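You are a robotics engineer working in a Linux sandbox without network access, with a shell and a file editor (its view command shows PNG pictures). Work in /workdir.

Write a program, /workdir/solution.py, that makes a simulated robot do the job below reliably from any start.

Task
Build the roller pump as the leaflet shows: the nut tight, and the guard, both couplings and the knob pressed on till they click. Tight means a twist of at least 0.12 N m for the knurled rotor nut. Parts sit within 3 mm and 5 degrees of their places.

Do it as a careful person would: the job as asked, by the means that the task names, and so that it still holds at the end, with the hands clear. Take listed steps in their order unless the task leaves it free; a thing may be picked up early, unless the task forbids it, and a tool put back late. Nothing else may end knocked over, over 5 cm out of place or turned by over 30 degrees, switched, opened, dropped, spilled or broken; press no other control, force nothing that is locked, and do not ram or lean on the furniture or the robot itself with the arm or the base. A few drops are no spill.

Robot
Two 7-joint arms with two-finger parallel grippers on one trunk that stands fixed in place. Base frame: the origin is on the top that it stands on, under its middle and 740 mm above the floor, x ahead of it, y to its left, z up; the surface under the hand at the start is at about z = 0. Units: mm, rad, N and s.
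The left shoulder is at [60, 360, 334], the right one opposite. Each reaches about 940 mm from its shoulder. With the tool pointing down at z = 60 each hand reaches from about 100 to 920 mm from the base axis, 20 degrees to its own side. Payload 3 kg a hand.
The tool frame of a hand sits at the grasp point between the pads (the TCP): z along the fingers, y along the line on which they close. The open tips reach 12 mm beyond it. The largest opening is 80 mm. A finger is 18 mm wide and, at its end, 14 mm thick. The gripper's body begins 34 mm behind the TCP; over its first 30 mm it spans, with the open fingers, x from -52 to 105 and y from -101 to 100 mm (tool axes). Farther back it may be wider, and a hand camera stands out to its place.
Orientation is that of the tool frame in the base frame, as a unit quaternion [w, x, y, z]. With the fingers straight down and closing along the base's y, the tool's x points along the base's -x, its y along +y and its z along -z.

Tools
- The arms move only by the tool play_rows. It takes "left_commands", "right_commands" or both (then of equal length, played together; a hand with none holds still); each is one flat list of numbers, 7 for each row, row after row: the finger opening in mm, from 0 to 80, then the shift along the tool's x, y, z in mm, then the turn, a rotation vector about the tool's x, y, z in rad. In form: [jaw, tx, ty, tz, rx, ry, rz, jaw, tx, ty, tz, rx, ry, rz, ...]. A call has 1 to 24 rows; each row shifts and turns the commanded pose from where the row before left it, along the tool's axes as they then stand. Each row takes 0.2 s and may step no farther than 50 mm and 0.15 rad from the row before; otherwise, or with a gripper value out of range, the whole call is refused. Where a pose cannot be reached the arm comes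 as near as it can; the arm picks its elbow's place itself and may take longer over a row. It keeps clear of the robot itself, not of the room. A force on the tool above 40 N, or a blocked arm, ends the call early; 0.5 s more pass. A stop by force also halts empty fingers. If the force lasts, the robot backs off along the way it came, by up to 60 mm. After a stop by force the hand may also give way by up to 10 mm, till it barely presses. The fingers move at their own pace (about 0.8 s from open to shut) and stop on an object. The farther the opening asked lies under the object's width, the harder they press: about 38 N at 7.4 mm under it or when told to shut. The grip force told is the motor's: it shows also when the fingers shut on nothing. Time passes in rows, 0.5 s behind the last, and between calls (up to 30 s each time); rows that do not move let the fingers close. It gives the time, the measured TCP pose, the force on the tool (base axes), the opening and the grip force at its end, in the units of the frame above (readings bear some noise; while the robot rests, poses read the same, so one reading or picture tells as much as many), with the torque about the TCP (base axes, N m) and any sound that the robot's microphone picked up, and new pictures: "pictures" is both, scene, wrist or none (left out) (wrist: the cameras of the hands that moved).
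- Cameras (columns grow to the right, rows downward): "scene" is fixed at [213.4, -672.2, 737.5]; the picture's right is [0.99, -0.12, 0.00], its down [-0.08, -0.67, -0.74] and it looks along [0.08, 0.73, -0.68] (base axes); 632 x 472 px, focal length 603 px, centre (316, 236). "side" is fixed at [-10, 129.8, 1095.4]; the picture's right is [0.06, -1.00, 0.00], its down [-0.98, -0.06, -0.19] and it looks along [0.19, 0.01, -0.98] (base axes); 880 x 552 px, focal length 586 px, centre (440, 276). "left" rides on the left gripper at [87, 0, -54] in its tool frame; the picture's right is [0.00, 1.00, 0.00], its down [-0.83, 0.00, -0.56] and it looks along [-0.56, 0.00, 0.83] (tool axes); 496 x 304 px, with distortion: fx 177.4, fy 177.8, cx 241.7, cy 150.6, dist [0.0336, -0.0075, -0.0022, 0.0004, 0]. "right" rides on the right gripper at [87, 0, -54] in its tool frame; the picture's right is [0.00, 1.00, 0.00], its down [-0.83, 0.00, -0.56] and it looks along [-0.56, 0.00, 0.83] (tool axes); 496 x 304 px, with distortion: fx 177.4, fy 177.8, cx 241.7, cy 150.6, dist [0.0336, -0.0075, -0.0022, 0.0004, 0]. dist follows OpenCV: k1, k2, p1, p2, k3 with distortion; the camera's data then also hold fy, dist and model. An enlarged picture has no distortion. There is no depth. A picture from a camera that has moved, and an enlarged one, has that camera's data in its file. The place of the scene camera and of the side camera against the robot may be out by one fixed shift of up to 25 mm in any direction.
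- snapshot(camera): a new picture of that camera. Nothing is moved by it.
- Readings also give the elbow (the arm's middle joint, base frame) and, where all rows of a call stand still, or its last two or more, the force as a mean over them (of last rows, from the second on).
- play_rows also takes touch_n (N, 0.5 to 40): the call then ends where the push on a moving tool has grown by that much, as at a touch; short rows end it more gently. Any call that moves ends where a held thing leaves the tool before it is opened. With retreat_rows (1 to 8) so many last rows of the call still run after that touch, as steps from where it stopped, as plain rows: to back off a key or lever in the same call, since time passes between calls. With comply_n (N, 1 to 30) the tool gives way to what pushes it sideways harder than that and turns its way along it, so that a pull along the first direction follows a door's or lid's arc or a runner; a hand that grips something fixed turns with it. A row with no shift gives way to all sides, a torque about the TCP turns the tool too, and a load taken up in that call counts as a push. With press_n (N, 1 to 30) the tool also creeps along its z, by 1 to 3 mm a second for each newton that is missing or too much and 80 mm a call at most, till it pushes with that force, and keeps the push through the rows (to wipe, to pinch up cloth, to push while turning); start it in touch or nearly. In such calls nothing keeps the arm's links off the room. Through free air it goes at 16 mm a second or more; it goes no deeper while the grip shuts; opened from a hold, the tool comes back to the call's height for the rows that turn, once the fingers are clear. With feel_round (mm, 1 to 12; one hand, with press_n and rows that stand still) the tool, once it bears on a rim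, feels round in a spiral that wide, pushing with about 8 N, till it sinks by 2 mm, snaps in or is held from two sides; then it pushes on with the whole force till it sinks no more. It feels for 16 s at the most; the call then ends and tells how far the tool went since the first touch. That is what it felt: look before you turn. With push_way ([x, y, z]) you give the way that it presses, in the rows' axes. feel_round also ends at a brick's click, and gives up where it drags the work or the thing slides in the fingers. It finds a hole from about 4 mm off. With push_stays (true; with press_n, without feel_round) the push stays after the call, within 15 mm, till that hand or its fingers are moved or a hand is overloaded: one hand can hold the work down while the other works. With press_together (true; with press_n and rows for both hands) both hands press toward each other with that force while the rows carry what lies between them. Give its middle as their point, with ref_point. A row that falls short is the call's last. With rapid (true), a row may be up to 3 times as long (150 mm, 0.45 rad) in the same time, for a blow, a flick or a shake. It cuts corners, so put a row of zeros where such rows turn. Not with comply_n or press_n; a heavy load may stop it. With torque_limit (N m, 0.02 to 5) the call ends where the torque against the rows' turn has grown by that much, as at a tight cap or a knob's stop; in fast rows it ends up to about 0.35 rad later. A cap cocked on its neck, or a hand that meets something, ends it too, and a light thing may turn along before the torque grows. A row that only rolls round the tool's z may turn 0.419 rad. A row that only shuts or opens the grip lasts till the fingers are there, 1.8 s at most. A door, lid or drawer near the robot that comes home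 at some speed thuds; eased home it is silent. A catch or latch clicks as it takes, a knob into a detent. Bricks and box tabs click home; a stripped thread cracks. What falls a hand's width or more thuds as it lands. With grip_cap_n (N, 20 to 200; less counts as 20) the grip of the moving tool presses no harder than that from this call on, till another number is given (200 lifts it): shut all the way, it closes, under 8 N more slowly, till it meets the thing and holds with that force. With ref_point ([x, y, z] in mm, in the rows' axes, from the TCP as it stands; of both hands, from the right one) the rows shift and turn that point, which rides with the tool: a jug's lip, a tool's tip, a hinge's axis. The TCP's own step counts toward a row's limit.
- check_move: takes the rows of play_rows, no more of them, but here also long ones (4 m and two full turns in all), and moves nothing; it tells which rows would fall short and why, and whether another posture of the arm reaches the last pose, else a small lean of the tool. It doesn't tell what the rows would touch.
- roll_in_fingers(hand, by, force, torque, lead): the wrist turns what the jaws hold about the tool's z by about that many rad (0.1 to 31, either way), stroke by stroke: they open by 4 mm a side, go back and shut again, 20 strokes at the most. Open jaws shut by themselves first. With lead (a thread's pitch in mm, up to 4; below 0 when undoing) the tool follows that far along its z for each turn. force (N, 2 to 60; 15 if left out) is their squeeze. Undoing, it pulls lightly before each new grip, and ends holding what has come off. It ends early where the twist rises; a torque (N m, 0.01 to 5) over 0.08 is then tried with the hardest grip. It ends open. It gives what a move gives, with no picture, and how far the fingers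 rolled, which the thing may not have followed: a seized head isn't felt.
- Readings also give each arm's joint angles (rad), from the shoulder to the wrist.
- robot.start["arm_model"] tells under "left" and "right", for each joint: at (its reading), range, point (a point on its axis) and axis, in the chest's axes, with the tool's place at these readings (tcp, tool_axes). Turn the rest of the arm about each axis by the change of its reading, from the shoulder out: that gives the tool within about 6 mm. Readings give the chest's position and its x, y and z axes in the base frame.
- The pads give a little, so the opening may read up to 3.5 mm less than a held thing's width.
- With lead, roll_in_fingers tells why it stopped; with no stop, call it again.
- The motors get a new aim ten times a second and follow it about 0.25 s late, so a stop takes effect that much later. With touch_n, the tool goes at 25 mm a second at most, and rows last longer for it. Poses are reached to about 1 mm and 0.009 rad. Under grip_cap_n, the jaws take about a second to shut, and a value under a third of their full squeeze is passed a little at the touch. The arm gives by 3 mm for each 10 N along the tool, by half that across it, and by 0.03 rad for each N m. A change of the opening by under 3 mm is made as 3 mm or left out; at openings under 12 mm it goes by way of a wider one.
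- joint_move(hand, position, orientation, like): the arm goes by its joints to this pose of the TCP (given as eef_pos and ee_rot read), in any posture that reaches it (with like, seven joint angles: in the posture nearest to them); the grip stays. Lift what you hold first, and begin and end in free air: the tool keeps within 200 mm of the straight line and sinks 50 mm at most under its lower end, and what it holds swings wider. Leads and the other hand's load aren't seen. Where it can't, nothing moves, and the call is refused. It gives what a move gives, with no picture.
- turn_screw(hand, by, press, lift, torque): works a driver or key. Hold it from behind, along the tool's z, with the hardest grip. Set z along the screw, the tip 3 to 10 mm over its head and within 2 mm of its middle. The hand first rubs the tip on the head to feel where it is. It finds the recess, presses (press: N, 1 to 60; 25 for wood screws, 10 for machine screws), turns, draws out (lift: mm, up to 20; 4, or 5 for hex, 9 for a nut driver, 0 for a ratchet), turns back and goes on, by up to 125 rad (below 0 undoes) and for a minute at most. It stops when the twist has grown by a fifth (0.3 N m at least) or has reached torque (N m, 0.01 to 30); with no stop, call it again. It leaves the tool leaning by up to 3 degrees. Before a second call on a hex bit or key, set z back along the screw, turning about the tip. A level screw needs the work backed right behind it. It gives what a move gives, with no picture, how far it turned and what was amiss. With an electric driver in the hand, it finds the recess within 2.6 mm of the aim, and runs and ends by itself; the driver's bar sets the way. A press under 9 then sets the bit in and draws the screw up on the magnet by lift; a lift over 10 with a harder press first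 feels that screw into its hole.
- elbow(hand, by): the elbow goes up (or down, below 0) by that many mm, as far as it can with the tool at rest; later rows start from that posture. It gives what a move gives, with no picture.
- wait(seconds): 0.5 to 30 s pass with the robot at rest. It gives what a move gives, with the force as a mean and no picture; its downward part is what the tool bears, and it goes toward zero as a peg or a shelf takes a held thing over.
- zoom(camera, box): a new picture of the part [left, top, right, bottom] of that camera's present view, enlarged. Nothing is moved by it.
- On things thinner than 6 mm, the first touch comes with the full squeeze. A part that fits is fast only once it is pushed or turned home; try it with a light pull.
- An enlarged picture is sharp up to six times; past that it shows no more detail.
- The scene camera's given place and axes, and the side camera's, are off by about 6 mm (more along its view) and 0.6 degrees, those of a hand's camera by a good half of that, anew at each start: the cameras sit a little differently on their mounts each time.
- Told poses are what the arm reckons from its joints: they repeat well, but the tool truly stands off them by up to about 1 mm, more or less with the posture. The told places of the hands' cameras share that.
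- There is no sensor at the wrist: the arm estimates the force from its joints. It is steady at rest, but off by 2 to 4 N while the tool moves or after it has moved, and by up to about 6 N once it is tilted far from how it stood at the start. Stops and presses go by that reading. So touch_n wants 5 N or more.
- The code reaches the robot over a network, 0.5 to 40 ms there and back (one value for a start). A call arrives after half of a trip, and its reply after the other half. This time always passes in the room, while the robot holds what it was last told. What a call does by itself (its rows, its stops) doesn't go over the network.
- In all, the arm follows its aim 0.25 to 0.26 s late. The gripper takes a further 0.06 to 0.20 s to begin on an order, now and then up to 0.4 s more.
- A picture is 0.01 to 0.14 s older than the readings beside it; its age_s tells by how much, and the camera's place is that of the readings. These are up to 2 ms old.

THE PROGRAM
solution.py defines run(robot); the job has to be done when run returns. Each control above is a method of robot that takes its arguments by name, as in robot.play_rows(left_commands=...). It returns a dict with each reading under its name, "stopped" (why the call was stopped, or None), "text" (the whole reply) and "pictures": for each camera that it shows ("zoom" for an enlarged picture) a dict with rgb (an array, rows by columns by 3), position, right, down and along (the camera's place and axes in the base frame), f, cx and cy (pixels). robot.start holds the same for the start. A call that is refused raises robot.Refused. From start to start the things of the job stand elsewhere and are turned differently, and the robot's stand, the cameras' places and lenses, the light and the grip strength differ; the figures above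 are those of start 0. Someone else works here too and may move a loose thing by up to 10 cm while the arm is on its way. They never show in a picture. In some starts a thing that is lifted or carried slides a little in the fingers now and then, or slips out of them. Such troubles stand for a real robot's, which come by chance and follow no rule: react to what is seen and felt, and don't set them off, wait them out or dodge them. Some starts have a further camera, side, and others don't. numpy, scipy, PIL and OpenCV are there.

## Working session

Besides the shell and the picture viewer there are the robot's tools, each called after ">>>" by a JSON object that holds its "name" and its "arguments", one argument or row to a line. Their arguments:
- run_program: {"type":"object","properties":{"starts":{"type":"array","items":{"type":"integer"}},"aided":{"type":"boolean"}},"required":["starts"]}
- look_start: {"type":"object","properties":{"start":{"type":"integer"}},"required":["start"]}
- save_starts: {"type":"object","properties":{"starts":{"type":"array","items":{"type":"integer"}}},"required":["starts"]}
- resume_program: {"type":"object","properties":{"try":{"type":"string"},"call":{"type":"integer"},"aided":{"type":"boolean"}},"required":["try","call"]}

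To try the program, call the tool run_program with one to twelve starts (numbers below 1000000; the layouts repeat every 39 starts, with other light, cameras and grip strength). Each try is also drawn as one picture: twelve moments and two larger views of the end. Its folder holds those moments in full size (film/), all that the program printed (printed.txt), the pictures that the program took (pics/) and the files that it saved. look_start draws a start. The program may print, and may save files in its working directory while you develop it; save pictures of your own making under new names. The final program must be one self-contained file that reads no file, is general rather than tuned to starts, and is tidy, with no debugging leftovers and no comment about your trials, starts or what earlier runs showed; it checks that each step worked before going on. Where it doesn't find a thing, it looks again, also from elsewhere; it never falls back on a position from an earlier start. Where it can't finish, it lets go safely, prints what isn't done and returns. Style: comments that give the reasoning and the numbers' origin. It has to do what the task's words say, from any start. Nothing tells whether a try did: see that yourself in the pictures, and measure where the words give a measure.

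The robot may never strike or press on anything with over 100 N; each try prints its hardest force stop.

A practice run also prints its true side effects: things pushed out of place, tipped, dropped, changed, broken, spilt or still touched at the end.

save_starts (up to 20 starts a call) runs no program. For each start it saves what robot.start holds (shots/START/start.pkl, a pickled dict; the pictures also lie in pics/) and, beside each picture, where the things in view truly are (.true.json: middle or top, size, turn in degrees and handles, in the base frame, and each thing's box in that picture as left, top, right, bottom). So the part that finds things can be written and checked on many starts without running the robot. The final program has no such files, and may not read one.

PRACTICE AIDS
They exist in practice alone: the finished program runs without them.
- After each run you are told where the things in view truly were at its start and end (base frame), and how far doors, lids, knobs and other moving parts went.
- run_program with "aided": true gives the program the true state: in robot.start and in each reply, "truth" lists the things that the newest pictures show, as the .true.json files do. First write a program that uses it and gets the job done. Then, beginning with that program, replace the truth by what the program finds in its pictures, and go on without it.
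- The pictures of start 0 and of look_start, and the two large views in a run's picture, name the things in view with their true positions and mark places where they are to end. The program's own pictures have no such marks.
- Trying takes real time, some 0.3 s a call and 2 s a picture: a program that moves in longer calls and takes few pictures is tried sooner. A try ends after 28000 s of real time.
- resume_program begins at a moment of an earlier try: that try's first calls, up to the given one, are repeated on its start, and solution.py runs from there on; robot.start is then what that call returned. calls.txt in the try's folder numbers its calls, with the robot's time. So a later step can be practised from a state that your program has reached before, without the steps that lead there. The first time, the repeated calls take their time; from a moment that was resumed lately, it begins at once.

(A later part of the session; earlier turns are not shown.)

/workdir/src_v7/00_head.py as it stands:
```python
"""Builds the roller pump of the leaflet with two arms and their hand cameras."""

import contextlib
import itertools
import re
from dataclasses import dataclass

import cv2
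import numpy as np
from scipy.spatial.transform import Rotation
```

View /workdir/view/m.png

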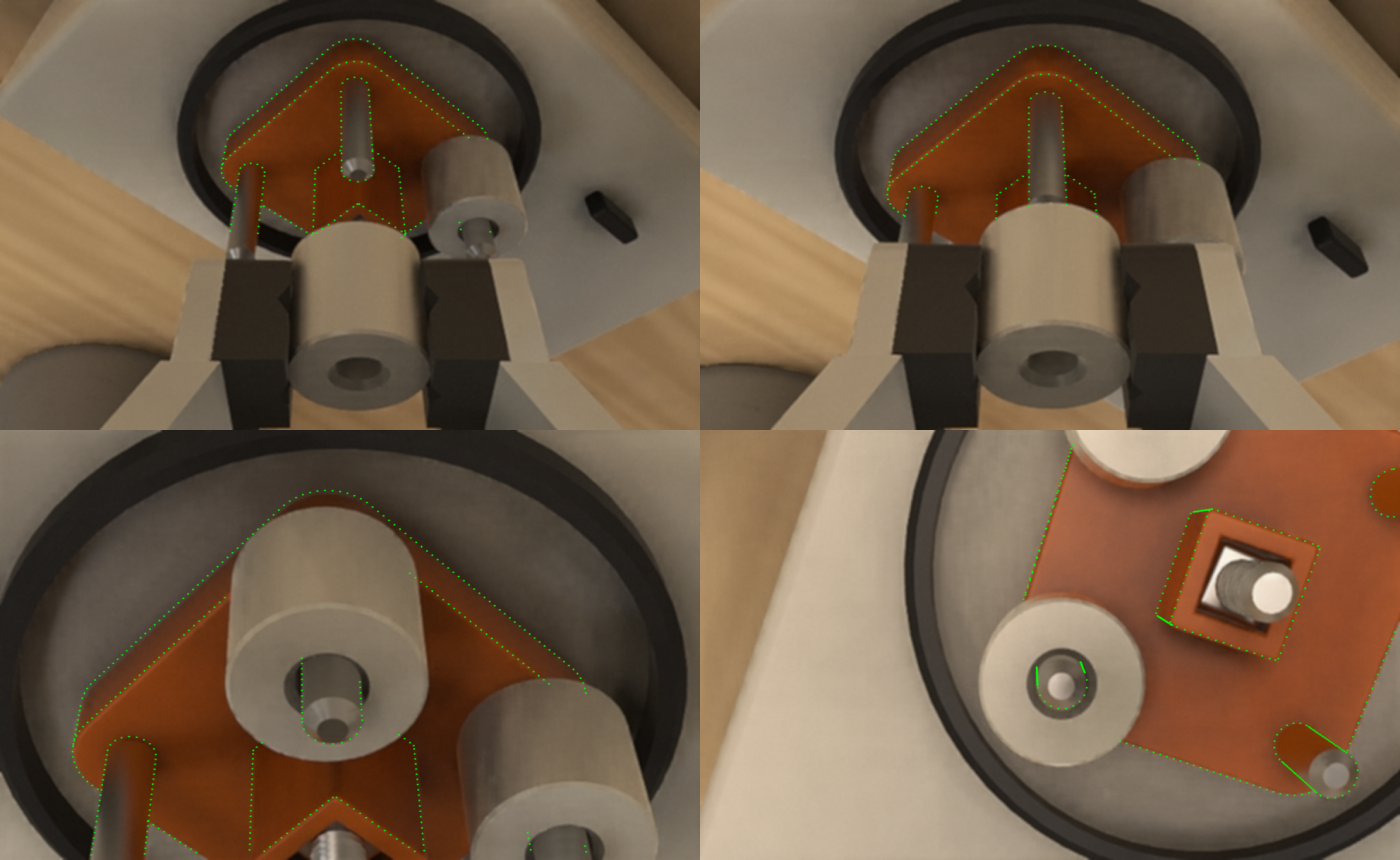

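```bash
cd /workdir && wc -l src/*.py && ls runs | tail -20
```

```text
    14 src/00_head.py
    86 src/10_geometry.py
   159 src/20_shapes.py
    93 src/30_parts.py
   163 src/40_views.py
   172 src/50_finding.py
    68 src/55_linkage.py
   230 src/60_arm.py
   215 src/70_planning.py
   216 src/80_bench.py
   124 src/85_grips.py
   256 src/87_handling.py
   193 src/90_fitting.py
    69 src/95_job.py
  2058 total
035_start38
035_start4
035_start46
035_start5
035_start50
036_start30
037_start19
038_start19
039_start8
040_start19
040_start2
040_start4
041_start23
041_start8
042_start0
043_start8
044_start8
045_start8
046_start16
046_start25
```

```bash
cd /workdir && cat src/90_fitting.py src/95_job.py
```

```text
# ---------------------------------------------------------------------------------------------
# Setting a part on the pump
# ---------------------------------------------------------------------------------------------

@dataclass(eq=False)
class Step:
    kind: Kind
    host: Kind  # the part that it goes on
    seat: tuple  # where it ends, in the host's frame
    gates: tuple  # heights over the seat at which it has to be in line with a pin or a rim
    clicks: bool = False


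# In the leaflet's order.
STEPS = [Step(rotor, base, (0, 0, 1.5), (46.7, 23.5)),
         *(Step(roller, rotor, (*pin, 8), (24.7,)) for pin in PINS),
         Step(plate, rotor, (0, 0, 26.6), (20.1, 6.1)),
         Step(nut, plate, (0, 0, 8), (12.1,)),
         Step(cassette, base, (0, 0, 0), (50, 6)),
         Step(guard, cassette, (0, 0, 34.5), (5,), True),
         Step(knob, base, (*KNOB_SHAFT, 2), (11.5,), True),
         Step(outlet, cassette, (*PORTS[outlet.name], 40.4), (8.4,), True),
         Step(inlet, cassette, (*PORTS[inlet.name], 40.4), (8.4,), True)]
OVER_GATE = 18.0  # a carry ends this far up, in case the part has slid down in the fingers
FIRM = 31.0  # N: a push fit takes up to 30, and the next millimetre still stays under the stop at 40
TWIST = 0.2  # N m for the nut: the 0.12 asked for, and a margin for the wrist's estimate


def refit(solids, place, view, freedom, jumps, scene, about=None):
    """Fit a shape that is most likely where it was, but may have made one of the jumps."""
    near = fit(solids, place, [view], freedom, 1.5, scene, about)
    far = best_of(solids, place, jumps, view, 0.5, scene)
    far = fit(solids, far, [view], freedom, 1.5, scene, about)
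    scores = [support(solids, each, [view], scene) for each in (near, far)]
    return (far, scores[1]) if scores[1] > scores[0] + 0.1 else (near, scores[0])


class Fitting:
    """The carried part on its way from over the pump to its seat."""

    def __init__(self, job, step):
        self.job, self.step, self.kind = job, step, step.kind
        self.plan, self.arm = job.carried, job.carried.arm
        self.host = job.part_of_pump(step.host)
        self.host_place = job.base[self.arm] @ self.host.place
        self.seat = inverse(self.host_place) @ self.plan.goal
        self.tight = self.arm.clicked = False

    def over(self, height):
        return shift(z=height) @ self.host_place @ self.seat

    @property
    def scene(self):
        return [*self.job.scene(self.arm, self.host), (self.host.kind.solids, self.host_place)]

    @property
    def height(self):
        """How far the part is over its seat, if it hasn't moved in the fingers."""
        return (inverse(self.over(0)) @ self.arm.tool @ self.arm.hold)[2, 3]

    @property
    def fast(self):
        return self.arm.clicked if self.step.clicks else self.tight or self.kind is not nut

    def measure(self):
        """See in one picture how the part sits in the fingers and how its host stands."""
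        arm, kind = self.arm, self.kind
        TAG[0] = 'gate ' + kind.name; STATE['place'] = self.host_place; STATE['hold'] = arm.hold  #DEV
        view = arm.look(np.vstack([apply(arm.tool @ arm.hold, 1.15 * kind.hull),
                                   ball(self.over(0)[:3, 3], 30)]))
        # One picture tells distance poorly, so the part is taken to slide only by its weight:
        # downwards, and round the line between the pads.
        pads = view.tool @ shift(z=3)
        jumps = [shift(z=-drop) @ pads @ turn(y=swing) @ inverse(pads)
                 for drop in np.arange(-2, 12, 0.5) for swing in np.arange(-0.3, 0.31, 0.02)]
        held, score = refit(kind.solids, view.tool @ arm.hold, view, (0.4, 0.3, 0.4, 0.005, 0.01, 0.005),
                            jumps, self.scene, pads)
        note('  measure', round(self.height, 1), 'held', (inverse(view.tool) @ held)[:3, 3] - arm.hold[:3, 3], np.degrees(rotation_vector(inverse(view.tool) @ held @ inverse(arm.hold)))[1], score)  #DEV
        if score < 0.3:
            raise Mishap(f"the {kind.name} sits badly in the fingers")
        arm.hold = inverse(view.tool) @ held
        self.see_host(view, held)

    def see_host(self, view, place):
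        """Correct the host's pose from a view that has the part at that place."""
        host, scene = self.host.kind, self.job.scene(self.arm, self.host)
        # The rotor has 7 degrees of play either way on its shaft, and the plate turns with it.
        play = 0.12 if host in (rotor, plate) else 0.005
        jumps = [self.host_place @ turn(z=yaw) @ inverse(self.host_place)
                 for yaw in np.linspace(-2 * play, 2 * play, 25)]
        before = self.host_place  #DEV
        self.host_place, score = refit(host.solids, self.host_place, view, (0.7, 0.7, 0.3, 0, 0, play / 2),  #DEV self.host_place, _ = refit(host.solids, self.host_place, view, (0.7, 0.7, 0.3, 0, 0, play / 2),
                                   jumps, [*scene, (self.kind.solids, place)])
        note('  host', self.host_place[:3, 3] - before[:3, 3], np.degrees(heading(inverse(before) @ self.host_place)), np.degrees(heading(inverse(self.job.base[self.arm]) @ self.host_place)), score)  #DEV

    def pass_gate(self, gate):
        """Bring the part's hole over the pin, or its rim over the other, and a little way down."""
        for _ in range(3):
            self.job.lower(self.over(gate + 6), 4)
            self.measure()
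            self.job.lower(self.over(gate + 2.5), 2)
            self.job.lower(self.over(max(gate - 5, 0)), 1.5)
            note('  passed', gate, (inverse(self.over(0)) @ self.arm.tool @ self.arm.hold)[:3, 3], self.arm.force)  #DEV
            if self.step.clicks:  # a push fit rubs from the start, so only force shows that it's on
                self.arm.push(FIRM)
            elif self.height > gate - 2:
                self.arm.feel_for_hole()
            if self.arm.clicked or self.height < gate - 2:
                return
        raise Mishap(f"the {self.kind.name} did not go on")

    def insert(self):
        self.measure()
        for gate in self.step.gates:
            self.pass_gate(gate)
        if self.kind is plate:
            # The rotor's play is nearly the 5 degrees allowed, so the plate turns it to the middle.
            askew = wrap(heading(inverse(self.job.base[self.arm]) @ self.host_place), QUARTER)
            self.host_place = self.host_place @ turn(z=-askew)
        if not self.arm.clicked:
            self.fasten()

    def fasten(self):
        """Push the part home. The nut is run down its thread till the wrist feels it tight."""
        arm = self.arm
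        self.job.lower(self.over(0), 2)
        arm.push(FIRM if self.step.clicks else TOUCH)
        note('  pressed', (inverse(self.over(0)) @ arm.tool @ arm.hold)[:3, 3], arm.force)  #DEV
        for _ in range(6 if self.kind is nut else 0):  # its 6 turns take three of these calls
            arm.roll(25, TWIST)
            note('  rolled', (inverse(self.over(0)) @ arm.tool @ arm.hold)[:3, 3], arm.width, arm.reply[arm.side + '_moment'])  #DEV
            self.tight = "torque asked" in (arm.reply["stopped"] or "")
            if self.tight:
                break

    def inspect(self):
        """See how far over its seat the part is, if need be from other sides too."""
        def seen_in(view):
            if self.host.kind is rotor:  # opening fingers may have turned it
                self.see_host(view, self.over(0))
            return refit(kind.solids, self.over(0), view, freedom, jumps, self.scene)

        arm, kind = self.arm, self.kind
        freedom = 0.3, 0.3, 2, 0, 0, 0.05 if kind.period else 0
        jumps = [shift(z=z) for z in np.arange(-3, self.step.gates[0], 0.5)]
        TAG[0] = 'check ' + kind.name; STATE['place'] = self.over(0)  #DEV
        place, score = seen_in(arm.look(ball(self.over(kind.height / 2)[:3, 3], kind.radius + 20)))
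        note('  check', (inverse(self.over(0)) @ place)[:3, 3], score, self.fast)  #DEV
        if score < 0.45:
            views = self.job.circle(arm, self.over(0)[:3, 3], kind.radius + 20, 3)
            place, score = max(map(seen_in, views), key=lambda seen: seen[1], default=(None, 0))
            note('  check again', score)  #DEV
        if score < 0.45:
            self.job.loose = []
            raise Mishap(f"the {kind.name} is not on its seat")
        return (inverse(self.over(0)) @ place)[2, 3]

    def regrip(self, height):
        """Take hold again of a part that is on its pin, at that height, but isn't home."""
        arm, grip = self.arm, self.plan.grip
        take = self.over(height) @ grip.tool
        if (not self.job.go(arm, shift(z=35) @ take, take, jaw=grip.width + RELEASE + 2)
                or arm.ease(take) and not arm.is_at(take, 2)):
            self.job.loose = []
            raise Mishap(f"the {self.kind.name} could not be taken hold of again")
        arm.set_jaw(0)
        arm.hold, self.job.carried = inverse(grip.tool), self.plan

    def run(self):
        job, kind = self.job, self.kind
        if not job.carry(self.over(0), self.step.gates[0] + OVER_GATE):
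            raise Mishap(f"the {kind.name} could not be carried to its place")
        try:
            self.insert()
        except Mishap:
            if job.carried:  # else it has slipped, and may well have fallen on to its pin
                raise
        for tries_left in (2, 1, 0):
            job.let_go()
            height = self.inspect()
            if height < 2.5 and self.fast:
                break
            if not tries_left:
                job.loose = []
                raise Mishap(f"the {kind.name} would not go home")
            print(f"The {kind.name} is not home yet.")
            self.regrip(height)
            self.fasten()
        if self.host.kind is rotor:
            self.host.place = inverse(job.base[self.arm]) @ self.host_place
        job.built.append(Thing(kind, self.host.place @ self.seat))


# ---------------------------------------------------------------------------------------------
# The job
# ---------------------------------------------------------------------------------------------

class Job(Handling):
    def seat(self, arm, step):
        return self.base[arm] @ self.part_of_pump(step.host).place @ shift(*step.seat)

    def seats(self, arm, grip, step):
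        """The poses in which the step's part may end, and a cost for a hand that leans there."""
        seat = self.seat(arm, step)
        yaws = np.arange(0, WHOLE - 0.01, step.kind.period) if step.kind.period else ROUND
        cost = 2 * (HALF - lean(seat @ grip.tool)) ** 2
        if step.kind is nut and arm not in self.takers:  # screwing needs room to roll the hand
            cost = np.inf
        return np.array([seat @ turn(z=yaw) for yaw in yaws]), cost

    def direct_plan(self, thing, step, most):
        """A plan that brings the part straight to its seat, or None.

        The hand stays upright, but for a lying coupling: that it stands up on the way.
        """
        if thing.lying and thing.kind in (inlet, outlet):
            grips = grips_for(thing, LEANING)
        elif lean(thing.place) < 0.05:
            # The fingers follow the nut down its thread, and must not come to drag the plate round.
            grips = grips_for(thing, [(0, 0, 3)] if thing.kind is nut else UPRIGHT)
        else:
            return None
        return self.choose(thing, grips, step.gates[0] + OVER_GATE,
                           lambda arm, grip: self.seats(arm, grip, step), most)

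    def carry_out(self, step):
        # Nearer than 330 mm to its own shoulder, a hand that points down can't turn all round.
        self.takers = [arm for arm in self.arms if arm.polar(self.seat(arm, step))[0] > 330]
        self.failed, self.parted = [], None
        for attempt in range(25):
            try:
                note(step.kind.name)  #DEV
                thing = self.seek(step.kind)
                plan = self.direct_plan(thing, step, 14 + 6 * attempt)
                if plan:
                    self.pick(plan)
                    Fitting(self, step).run()
                    return
                self.fetch(thing)
            except (Mishap, self.robot.Refused) as mishap:
                print(f"Trying again: {mishap}.")
                note('  MISHAP', mishap)  #DEV
                self.failed.append(self.errand)
                with contextlib.suppress(Mishap):  # a part that slips now has left the hand too
                    self.free_hands()
        raise Unfinished(f"the {step.kind.name} could not be fitted")


def run(robot):
    robot = Proxy(robot)  #DEV
    job = Job(robot)
    try:
        job.survey()
        for step in STEPS:
            CHECKPOINT(job, STEPS.index(step))  #DEV
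            job.carry_out(step)
    except Unfinished as reason:
        left = ", ".join(step.kind.name for step in STEPS[len(job.built) - 1:])
        print(f"Stopped, since {reason}. Not fitted: {left}.")
    job.use(None)
```

```bash
cd /workdir && cat src/00_head.py src/10_geometry.py src/20_shapes.py src/30_parts.py
```

```text
"""Builds the roller pump of the leaflet with two arms and their hand cameras."""

import contextlib
import functools
import itertools
import re
from dataclasses import dataclass

import cv2
import numpy as np
from scipy.spatial.distance import cdist
from scipy.spatial.transform import Rotation


# ---------------------------------------------------------------------------------------------
# Poses: 4 x 4 matrices, lengths in mm
# ---------------------------------------------------------------------------------------------

UP = np.array([0.0, 0.0, 1.0])


def pose(position=(0, 0, 0), axes=None):
    matrix = np.eye(4)
    matrix[:3, 3] = position
    if axes is not None:
        matrix[:3, :3] = axes
    return matrix


def shift(x=0.0, y=0.0, z=0.0):
    return pose((x, y, z))


def turn(x=0.0, y=0.0, z=0.0):
    """A pure turn, given as a rotation vector."""
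    return pose(axes=cv2.Rodrigues(np.array([x, y, z], float))[0])


def inverse(matrix):
    return pose(-matrix[:3, :3].T @ matrix[:3, 3], matrix[:3, :3].T)


def apply(matrix, points):
    return np.asarray(points, float) @ matrix[:3, :3].T + matrix[:3, 3]


def apply_each(matrices, points):
    """The points in each of the poses: an array of poses by points by 3."""
    matrices = np.asarray(matrices)
    return points @ matrices[:, :3, :3].transpose(0, 2, 1) + matrices[:, None, :3, 3]


def rotation_vector(matrix):
    return Rotation.from_matrix(matrix[:3, :3]).as_rotvec()


def heading(matrix):
    """The direction of a pose's x axis, seen from above."""
    return np.arctan2(matrix[1, 0], matrix[0, 0])


def lean(matrix):
    """How far a pose's z axis is from pointing up."""
    return np.arccos(np.clip(matrix[2, 2], -1, 1))


def wrap(angle, period=2 * np.pi):
    return (angle + period / 2) % period - period / 2


def upright(x, y, z=0.0, yaw=0.0):
    return shift(x, y, z) @ turn(z=yaw)


def moved(matrix, step):
    """The pose after a step (shift, rotation vector) along its own axes."""
    return matrix @ shift(*step[:3]) @ turn(*step[3:])


def between(start, path, step, swing):
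    """Poses from the start through the path, at most so many mm and rad apart."""
    poses = [start]
    for goal in path:
        here = poses[-1]
        way, angle = goal[:3, 3] - here[:3, 3], rotation_vector(inverse(here) @ goal)
        count = int(max(norm(way) / step, norm(angle) / swing) - 1e-6) + 1
        poses += [shift(*way * k / count) @ here @ turn(*angle * k / count)
                  for k in range(1, count + 1)]
    return poses


def norm(vector):
    return np.linalg.norm(vector, axis=-1)



def grid(low, high, spacing, height):
    """Level points from corner to corner, as an array of rows (y) by columns (x) by 3."""
    x, y = np.meshgrid(*(np.arange(a, b + 1e-6, spacing) for a, b in zip(low, high)))
    return np.dstack([x, y, np.full(x.shape, float(height))])
# ---------------------------------------------------------------------------------------------
# Shapes: every solid is a profile swept round a point (a turned part) or round a rectangle
# ---------------------------------------------------------------------------------------------

SKIN = 0.7  # how far under its surface the points lie that stand for a solid


class Solid:
    """A profile of (distance from the core, height) corners, swept round the core rectangle.

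    The profile runs anticlockwise: out along the bottom, up the outside, in along the top and,
    if it is hollow, down the bore. `lines` are the corners that show as a line even where
    they are not on the outline. A solid that isn't `drawn` only hides what is behind it.
    """

    def __init__(self, profile, at=(0, 0), core=(0, 0), lines=(), drawn=True, opaque=True):
        self.profile = np.array(profile, float)
        self.at, self.core = np.array(at, float), np.array(core, float)
        self.lines, self.drawn, self.opaque = lines, drawn, opaque
        step = np.roll(self.profile, -1, 0) - self.profile
        self.normals = np.stack([step[:, 1], -step[:, 0]], 1) / norm(step)[:, None]
        self.bore, self.radius = self.profile[:, 0].min() or -np.inf, self.profile[:, 0].max()
        self.low, self.high = self.profile[:, 1].min(), self.profile[:, 1].max()
        # The section as a 0.1 mm grid, worn down by 0.2 mm so that no edge hides itself.
        cells = np.round((self.profile - [0, self.low]) * 10 + 4).astype(np.int32)
        cells[cells[:, 0] == 4, 0] = 0
        self.section = np.zeros(cells.max(0)[::-1] + 5, np.uint8)
        cv2.fillPoly(self.section, [cells], 1)
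        self.section = cv2.erode(self.section, np.ones((5, 5), np.uint8)).astype(bool)

    def outward(self, points):
        """Level distance of points from the core."""
        return norm(np.maximum(np.abs(points[..., :2] - self.at) - self.core, 0))

    def distance(self, points):
        """Distance of points from the solid, taken as a plain tube; 0 or less inside."""
        outward = self.outward(points)
        beside = np.maximum(outward - self.radius, self.bore - outward)
        over = np.maximum(points[..., 2] - self.high, self.low - points[..., 2])
        outside = np.hypot(np.maximum(beside, 0), np.maximum(over, 0))
        return outside + np.minimum(np.maximum(beside, over), 0)

    def hides(self, points, eye):
        """Which of the points lie behind this solid, seen from the eye."""
        ray = eye - points
        ray[np.abs(ray) < 1e-9] = 1e-9
        low = np.append(self.at - self.core - self.radius, self.low)
        high = np.append(self.at + self.core + self.radius, self.high)
        first, second = (low - points) / ray, (high - points) / ray
        enter = np.maximum(np.minimum(first, second).max(1), 0)
        leave = np.minimum(np.maximum(first, second).min(1), 1)
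        hidden = enter < leave
        if hidden.any():
            along = np.linspace(enter[hidden], leave[hidden], 40).T[..., None]
            probes = points[hidden, None] + along * ray[hidden, None]
            rows = np.clip((probes[..., 2] - self.low) * 10 + 4.5, 0, len(self.section) - 1)
            columns = np.minimum(self.outward(probes) * 10 + 4.5, self.section.shape[1] - 1)
            hidden[hidden] = self.section[rows.astype(int), columns.astype(int)].any(1)
        return hidden

    def rim(self, distance, spacing):
        """Points and outward directions round the core, at that distance from it."""
        count = max(2 if self.core.any() else 3, int(distance * np.pi / 2 / spacing + 0.5))
        angle = (np.arange(4 * count) + 0.5) * np.pi / 2 / count
        out = [np.stack([np.cos(angle), np.sin(angle)], 1)]
        feet = [np.sign(out[0]) * self.core]
        for axis in (0, 1):
            count = int(2 * self.core[axis] / spacing)
            for side in (-1, 1):
                foot, way = np.zeros((count, 2)), np.zeros((count, 2))
                foot[:, axis] = ((np.arange(count) + 0.5) * 2 / max(count, 1) - 1) * self.core[axis]
                foot[:, 1 - axis], way[:, 1 - axis] = side * self.core[1 - axis], side
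                feet.append(foot)
                out.append(way)
        out = np.vstack(out)
        return self.at + np.vstack(feet) + distance * out, out

    def filling(self):
        """Points just under the solid's outside, which show how far its patch should reach."""
        spacing = max(3.0, (self.radius + self.core.max()) / 8)
        level = self.rim(self.radius - SKIN, spacing)[0]
        heights = np.linspace(self.low + SKIN, self.high - SKIN, 3)
        return np.vstack([np.column_stack([level, np.full(len(level), z)]) for z in heights])

    def edges(self, eye, spacing):
        """Points and tangents of the lines that the eye would see, if nothing were in the way."""
        def facing(points, out, normal):
            ray = eye - points
            return normal[0] * (ray[:, :2] * out).sum(1) + normal[1] * ray[:, 2] > 0

        found = []
        angle = (np.arange(120) + 0.5) * np.pi / 60
        around = np.stack([np.cos(angle), np.sin(angle)], 1)
        feet = self.at + np.sign(around) * self.core
        for i, (distance, height) in enumerate(self.profile):
            before, after = self.normals[i - 1], self.normals[i]
            if distance > 0:
                level, out = self.rim(distance, spacing)
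                points = np.column_stack([level, np.full(len(level), height)])
                one, other = facing(points, out, before), facing(points, out, after)
                convex = before[0] * after[1] - before[1] * after[0] > 0
                keep = one | other if i in self.lines else (one != other) & convex
                tangents = np.column_stack([-out[:, 1], out[:, 0], np.zeros(len(out))])
                found.append((points[keep], tangents[keep], i, out[keep]))  #DEV found.append((points[keep], tangents[keep]))
            end = self.profile[(i + 1) % len(self.profile)]
            count = int((end[1] - height) / spacing)
            if after[0] > 0 and count > 0:
                starts = np.column_stack([feet + distance * around, np.full(120, height)])
                ends = np.column_stack([feet + end[0] * around, np.full(120, end[1])])
                seen = facing(starts, around, after)
                for k in np.flatnonzero(seen != np.roll(seen, 1)):
                    way = ends[k] - starts[k]
                    points = starts[k] + np.outer((np.arange(count) + 0.5) / count, way)
                    found.append((points, np.tile(way / norm(way), (count, 1)), i + 0.5, np.tile(around[k], (count, 1))))  #DEV found.append((points, np.tile(way / norm(way), (count, 1))))
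        return found


def post(radius, low, high, bevel=0.0, **options):
    """A solid cylinder, or with `core` a box, with a bevel round its top."""
    top = [(radius, high - bevel), (radius - bevel, high)] if bevel else [(radius, high)]
    return Solid([(0, low), (radius, low), *top, (0, high)], **options)


def block(half_x, half_y, low, high, corner=0.5, **options):
    return post(corner, low, high, core=(half_x - corner, half_y - corner), **options)


def tube(inner, outer, low, high, **options):
    return Solid([(inner, low), (outer, low), (outer, high), (inner, high)], **options)


def mark(radius, height, **options):
    """A line on a level face: the rim of a hole or of a patch of colour."""
    profile = [(0, height - 0.2), (radius - 0.2, height - 0.2), (radius, height), (0, height)]
    return Solid(profile, lines=(2,), opaque=False, **options)


def hidden_by(scene, points, eye):
    """Which of the points (base frame) a scene, a list of (solids, pose), hides from the eye."""
    hidden = np.zeros(len(points), bool)
    for solids, place in scene:
        back = inverse(place)
        local, local_eye = apply(back, points), apply(back, eye)
        for solid in solids:
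            if solid.opaque:
                hidden |= solid.hides(local, local_eye)
    return hidden




def gap(scene, points):
    """Distance of each point (base frame) from the nearest solid of a scene."""
    nearest = np.full(points.shape[:-1], np.inf)
    for solids, place in scene:
        local = apply(inverse(place), points)
        for solid in solids:
            nearest = np.minimum(nearest, solid.distance(local))
    return nearest

# ---------------------------------------------------------------------------------------------
# The pump. Sizes are the parts' own, in mm; each frame lies in the middle of the part's foot.
# ---------------------------------------------------------------------------------------------

PINS = [(17, 17), (-17, 17), (-17, -17), (17, -17)]
PORTS = {"inlet coupling": (61.2, -15.5), "outlet coupling": (61.2, 15.5)}
KNOB_SHAFT = (94.0, -36.0)
DECK = 46.0  # height of the base's top; the base's frame lies on it, x towards the lugs

RING = Solid([(38.4, 0), (42, 0), (42, 4.4), (41.4, 5), (39, 5), (38.4, 4.4)])
LUGS = [block(7.8, 2.3, 0, 6, corner=1, at=(62, side * 29.05)) for side in (-1, 1)]
SHAFT = [block(3.9, 3.9, 0, 25), post(3, 25, 48.2, bevel=1.2)]
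BOX = [block(90, 56, -DECK, 0, corner=3, at=(22, 0), drawn=False),
       block(112, 12, -DECK, 3 - DECK, at=(22, 0), drawn=False),  # its two tabs and their bolts
       *(post(5, 3 - DECK, 6 - DECK, at=(x, 0), drawn=False) for x in (-79, 123))]
DIAL = [post(5.8, 0, 2.2, bevel=0.4, at=KNOB_SHAFT), post(3, 2.2, 13.5, bevel=1.2, at=KNOB_SHAFT)]
BASE = [RING, *LUGS, *SHAFT, *DIAL, *BOX]

ROTOR = [block(24, 24, 0, 8, corner=7, lines=(2,)), block(6.9, 6.9, 8, 26.6, lines=(2,)),
         *(post(2.9, 8, 32.7, bevel=1.2, at=pin) for pin in PINS)]
ROLLER = [Solid([(3.2, 0), (9.5, 0), (10, 0.5), (10, 17.5), (9.5, 18), (4.3, 18), (3.2, 16.9)],
                lines=(3, 4, 5, 6))]
PLATE = [block(24, 24, 0, 8, corner=7, lines=(2,)),
         *(mark(3.65, 8, at=at) for at in [(0, 0), *PINS])]
NUT = [Solid([(0, 0), (7, 0), (7, 3.7), (12.05, 3.7), (12.05, 14), (0, 14)], lines=(4,)),
       mark(3.4, 14)]
CASSETTE = [tube(42.9, 48, 0, 39.5, lines=(2, 3)),
            block(13.8, 25.9, 0, 39, corner=1, at=(60, 0), lines=(2,)),
            *(post(10, 39, 40.4, at=port, lines=(2,)) for port in PORTS.values()),
            *(post(4, 40.4, 48.8, bevel=1.2, at=port) for port in PORTS.values())]
# The guard is clear; only a band round its rim and a ring round its handle show.
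GUARD = [post(48, 0, 7.4, drawn=False, opaque=False), tube(45.8, 48, 5.7, 7.4),
         post(18, 7.4, 23.4, drawn=False, opaque=False), tube(16.5, 18, 21.7, 22.7)]
KNOB = [post(13.1, 0, 17.4, bevel=1.4), mark(10, 17.5)]
COUPLING = [post(8.45, 0, 13, lines=(1, 2)),
            Solid([(0, 13), (2.9, 13), (2.9, 18), (4, 18), (2.9, 23), (4, 23), (2.8, 29), (0, 29)],
                  lines=(3, 5, 6))]


@dataclass(eq=False)
class Kind:
    """What is known of a part before it is seen."""
    name: str
    solids: list
    colour: str
    band: tuple  # inner and outer radius and height of the patch of that colour, seen from above
    period: float  # the turn about its z after which it looks the same; 0 if it is round
    leans: tuple = (0,)  # how far it is tipped in each way that it can rest, the usual one first
    tinted: int = 2  # how many of its solids, from the first on, have the colour

    def __post_init__(self):
        self.height = max(solid.high for solid in self.solids)
        self.radius = max(norm(solid.at) + norm(solid.core) + solid.radius for solid in self.solids)
        self.cloud = np.vstack([solid.filling() for solid in self.solids[:self.tinted]])
        self.hull = np.vstack([solid.filling() for solid in self.solids
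                               if solid.high - solid.low > SKIN])
        self.rests = [self.resting(turn(y=angle)) for angle in self.leans]

    def resting(self, turned):
        """The part's pose if, so turned, it lies on the table with its middle over the origin."""
        x, y, _ = apply(turned, (0, 0, self.cloud[:, 2].mean()))
        return shift(-x, -y, SKIN - apply(turned, self.hull)[:, 2].min()) @ turned


@dataclass(eq=False)
class Thing:
    """A part where it was seen, with the share of its outline that the picture bore out."""
    kind: Kind
    place: np.ndarray
    score: float = 1.0

    @property
    def middle(self):
        return apply(self.place, [0, 0, self.kind.height / 2])

    @property
    def lying(self):
        return 0.5 < lean(self.place) < 2.6


QUARTER, HALF, WHOLE = np.pi / 2, np.pi, 2 * np.pi
base = Kind("pump base", BASE, "dark", (38, 43, DECK + 3), WHOLE, tinted=3)
# On its side, the rotor rests on an edge of its plate and on the tips of two pins.
rotor = Kind("rotor", ROTOR, "orange", (0, 24, 7), QUARTER, (0, QUARTER + 0.17, HALF))
roller = Kind("roller", ROLLER, "grey", (0, 11, 14), 0, (0, QUARTER), tinted=1)
plate = Kind("plate", PLATE, "yellow", (0, 24, 6), QUARTER, (0, QUARTER), tinted=1)
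nut = Kind("nut", NUT, "dark", (0, 12, 10), 0, (0, QUARTER, HALF), tinted=1)
cassette = Kind("cassette", CASSETTE, "teal", (38, 52, 30), WHOLE)
guard = Kind("guard", GUARD, "grey", (0, 47, 8), 0, tinted=1)
knob = Kind("knob", KNOB, "grey", (0, 13, 12), 0, (0, QUARTER, HALF), tinted=1)
inlet = Kind("inlet coupling", COUPLING, "blue", (0, 10, 9), 0, (QUARTER, 0))
outlet = Kind("outlet coupling", COUPLING, "red", (0, 10, 9), 0, (QUARTER, 0))
```

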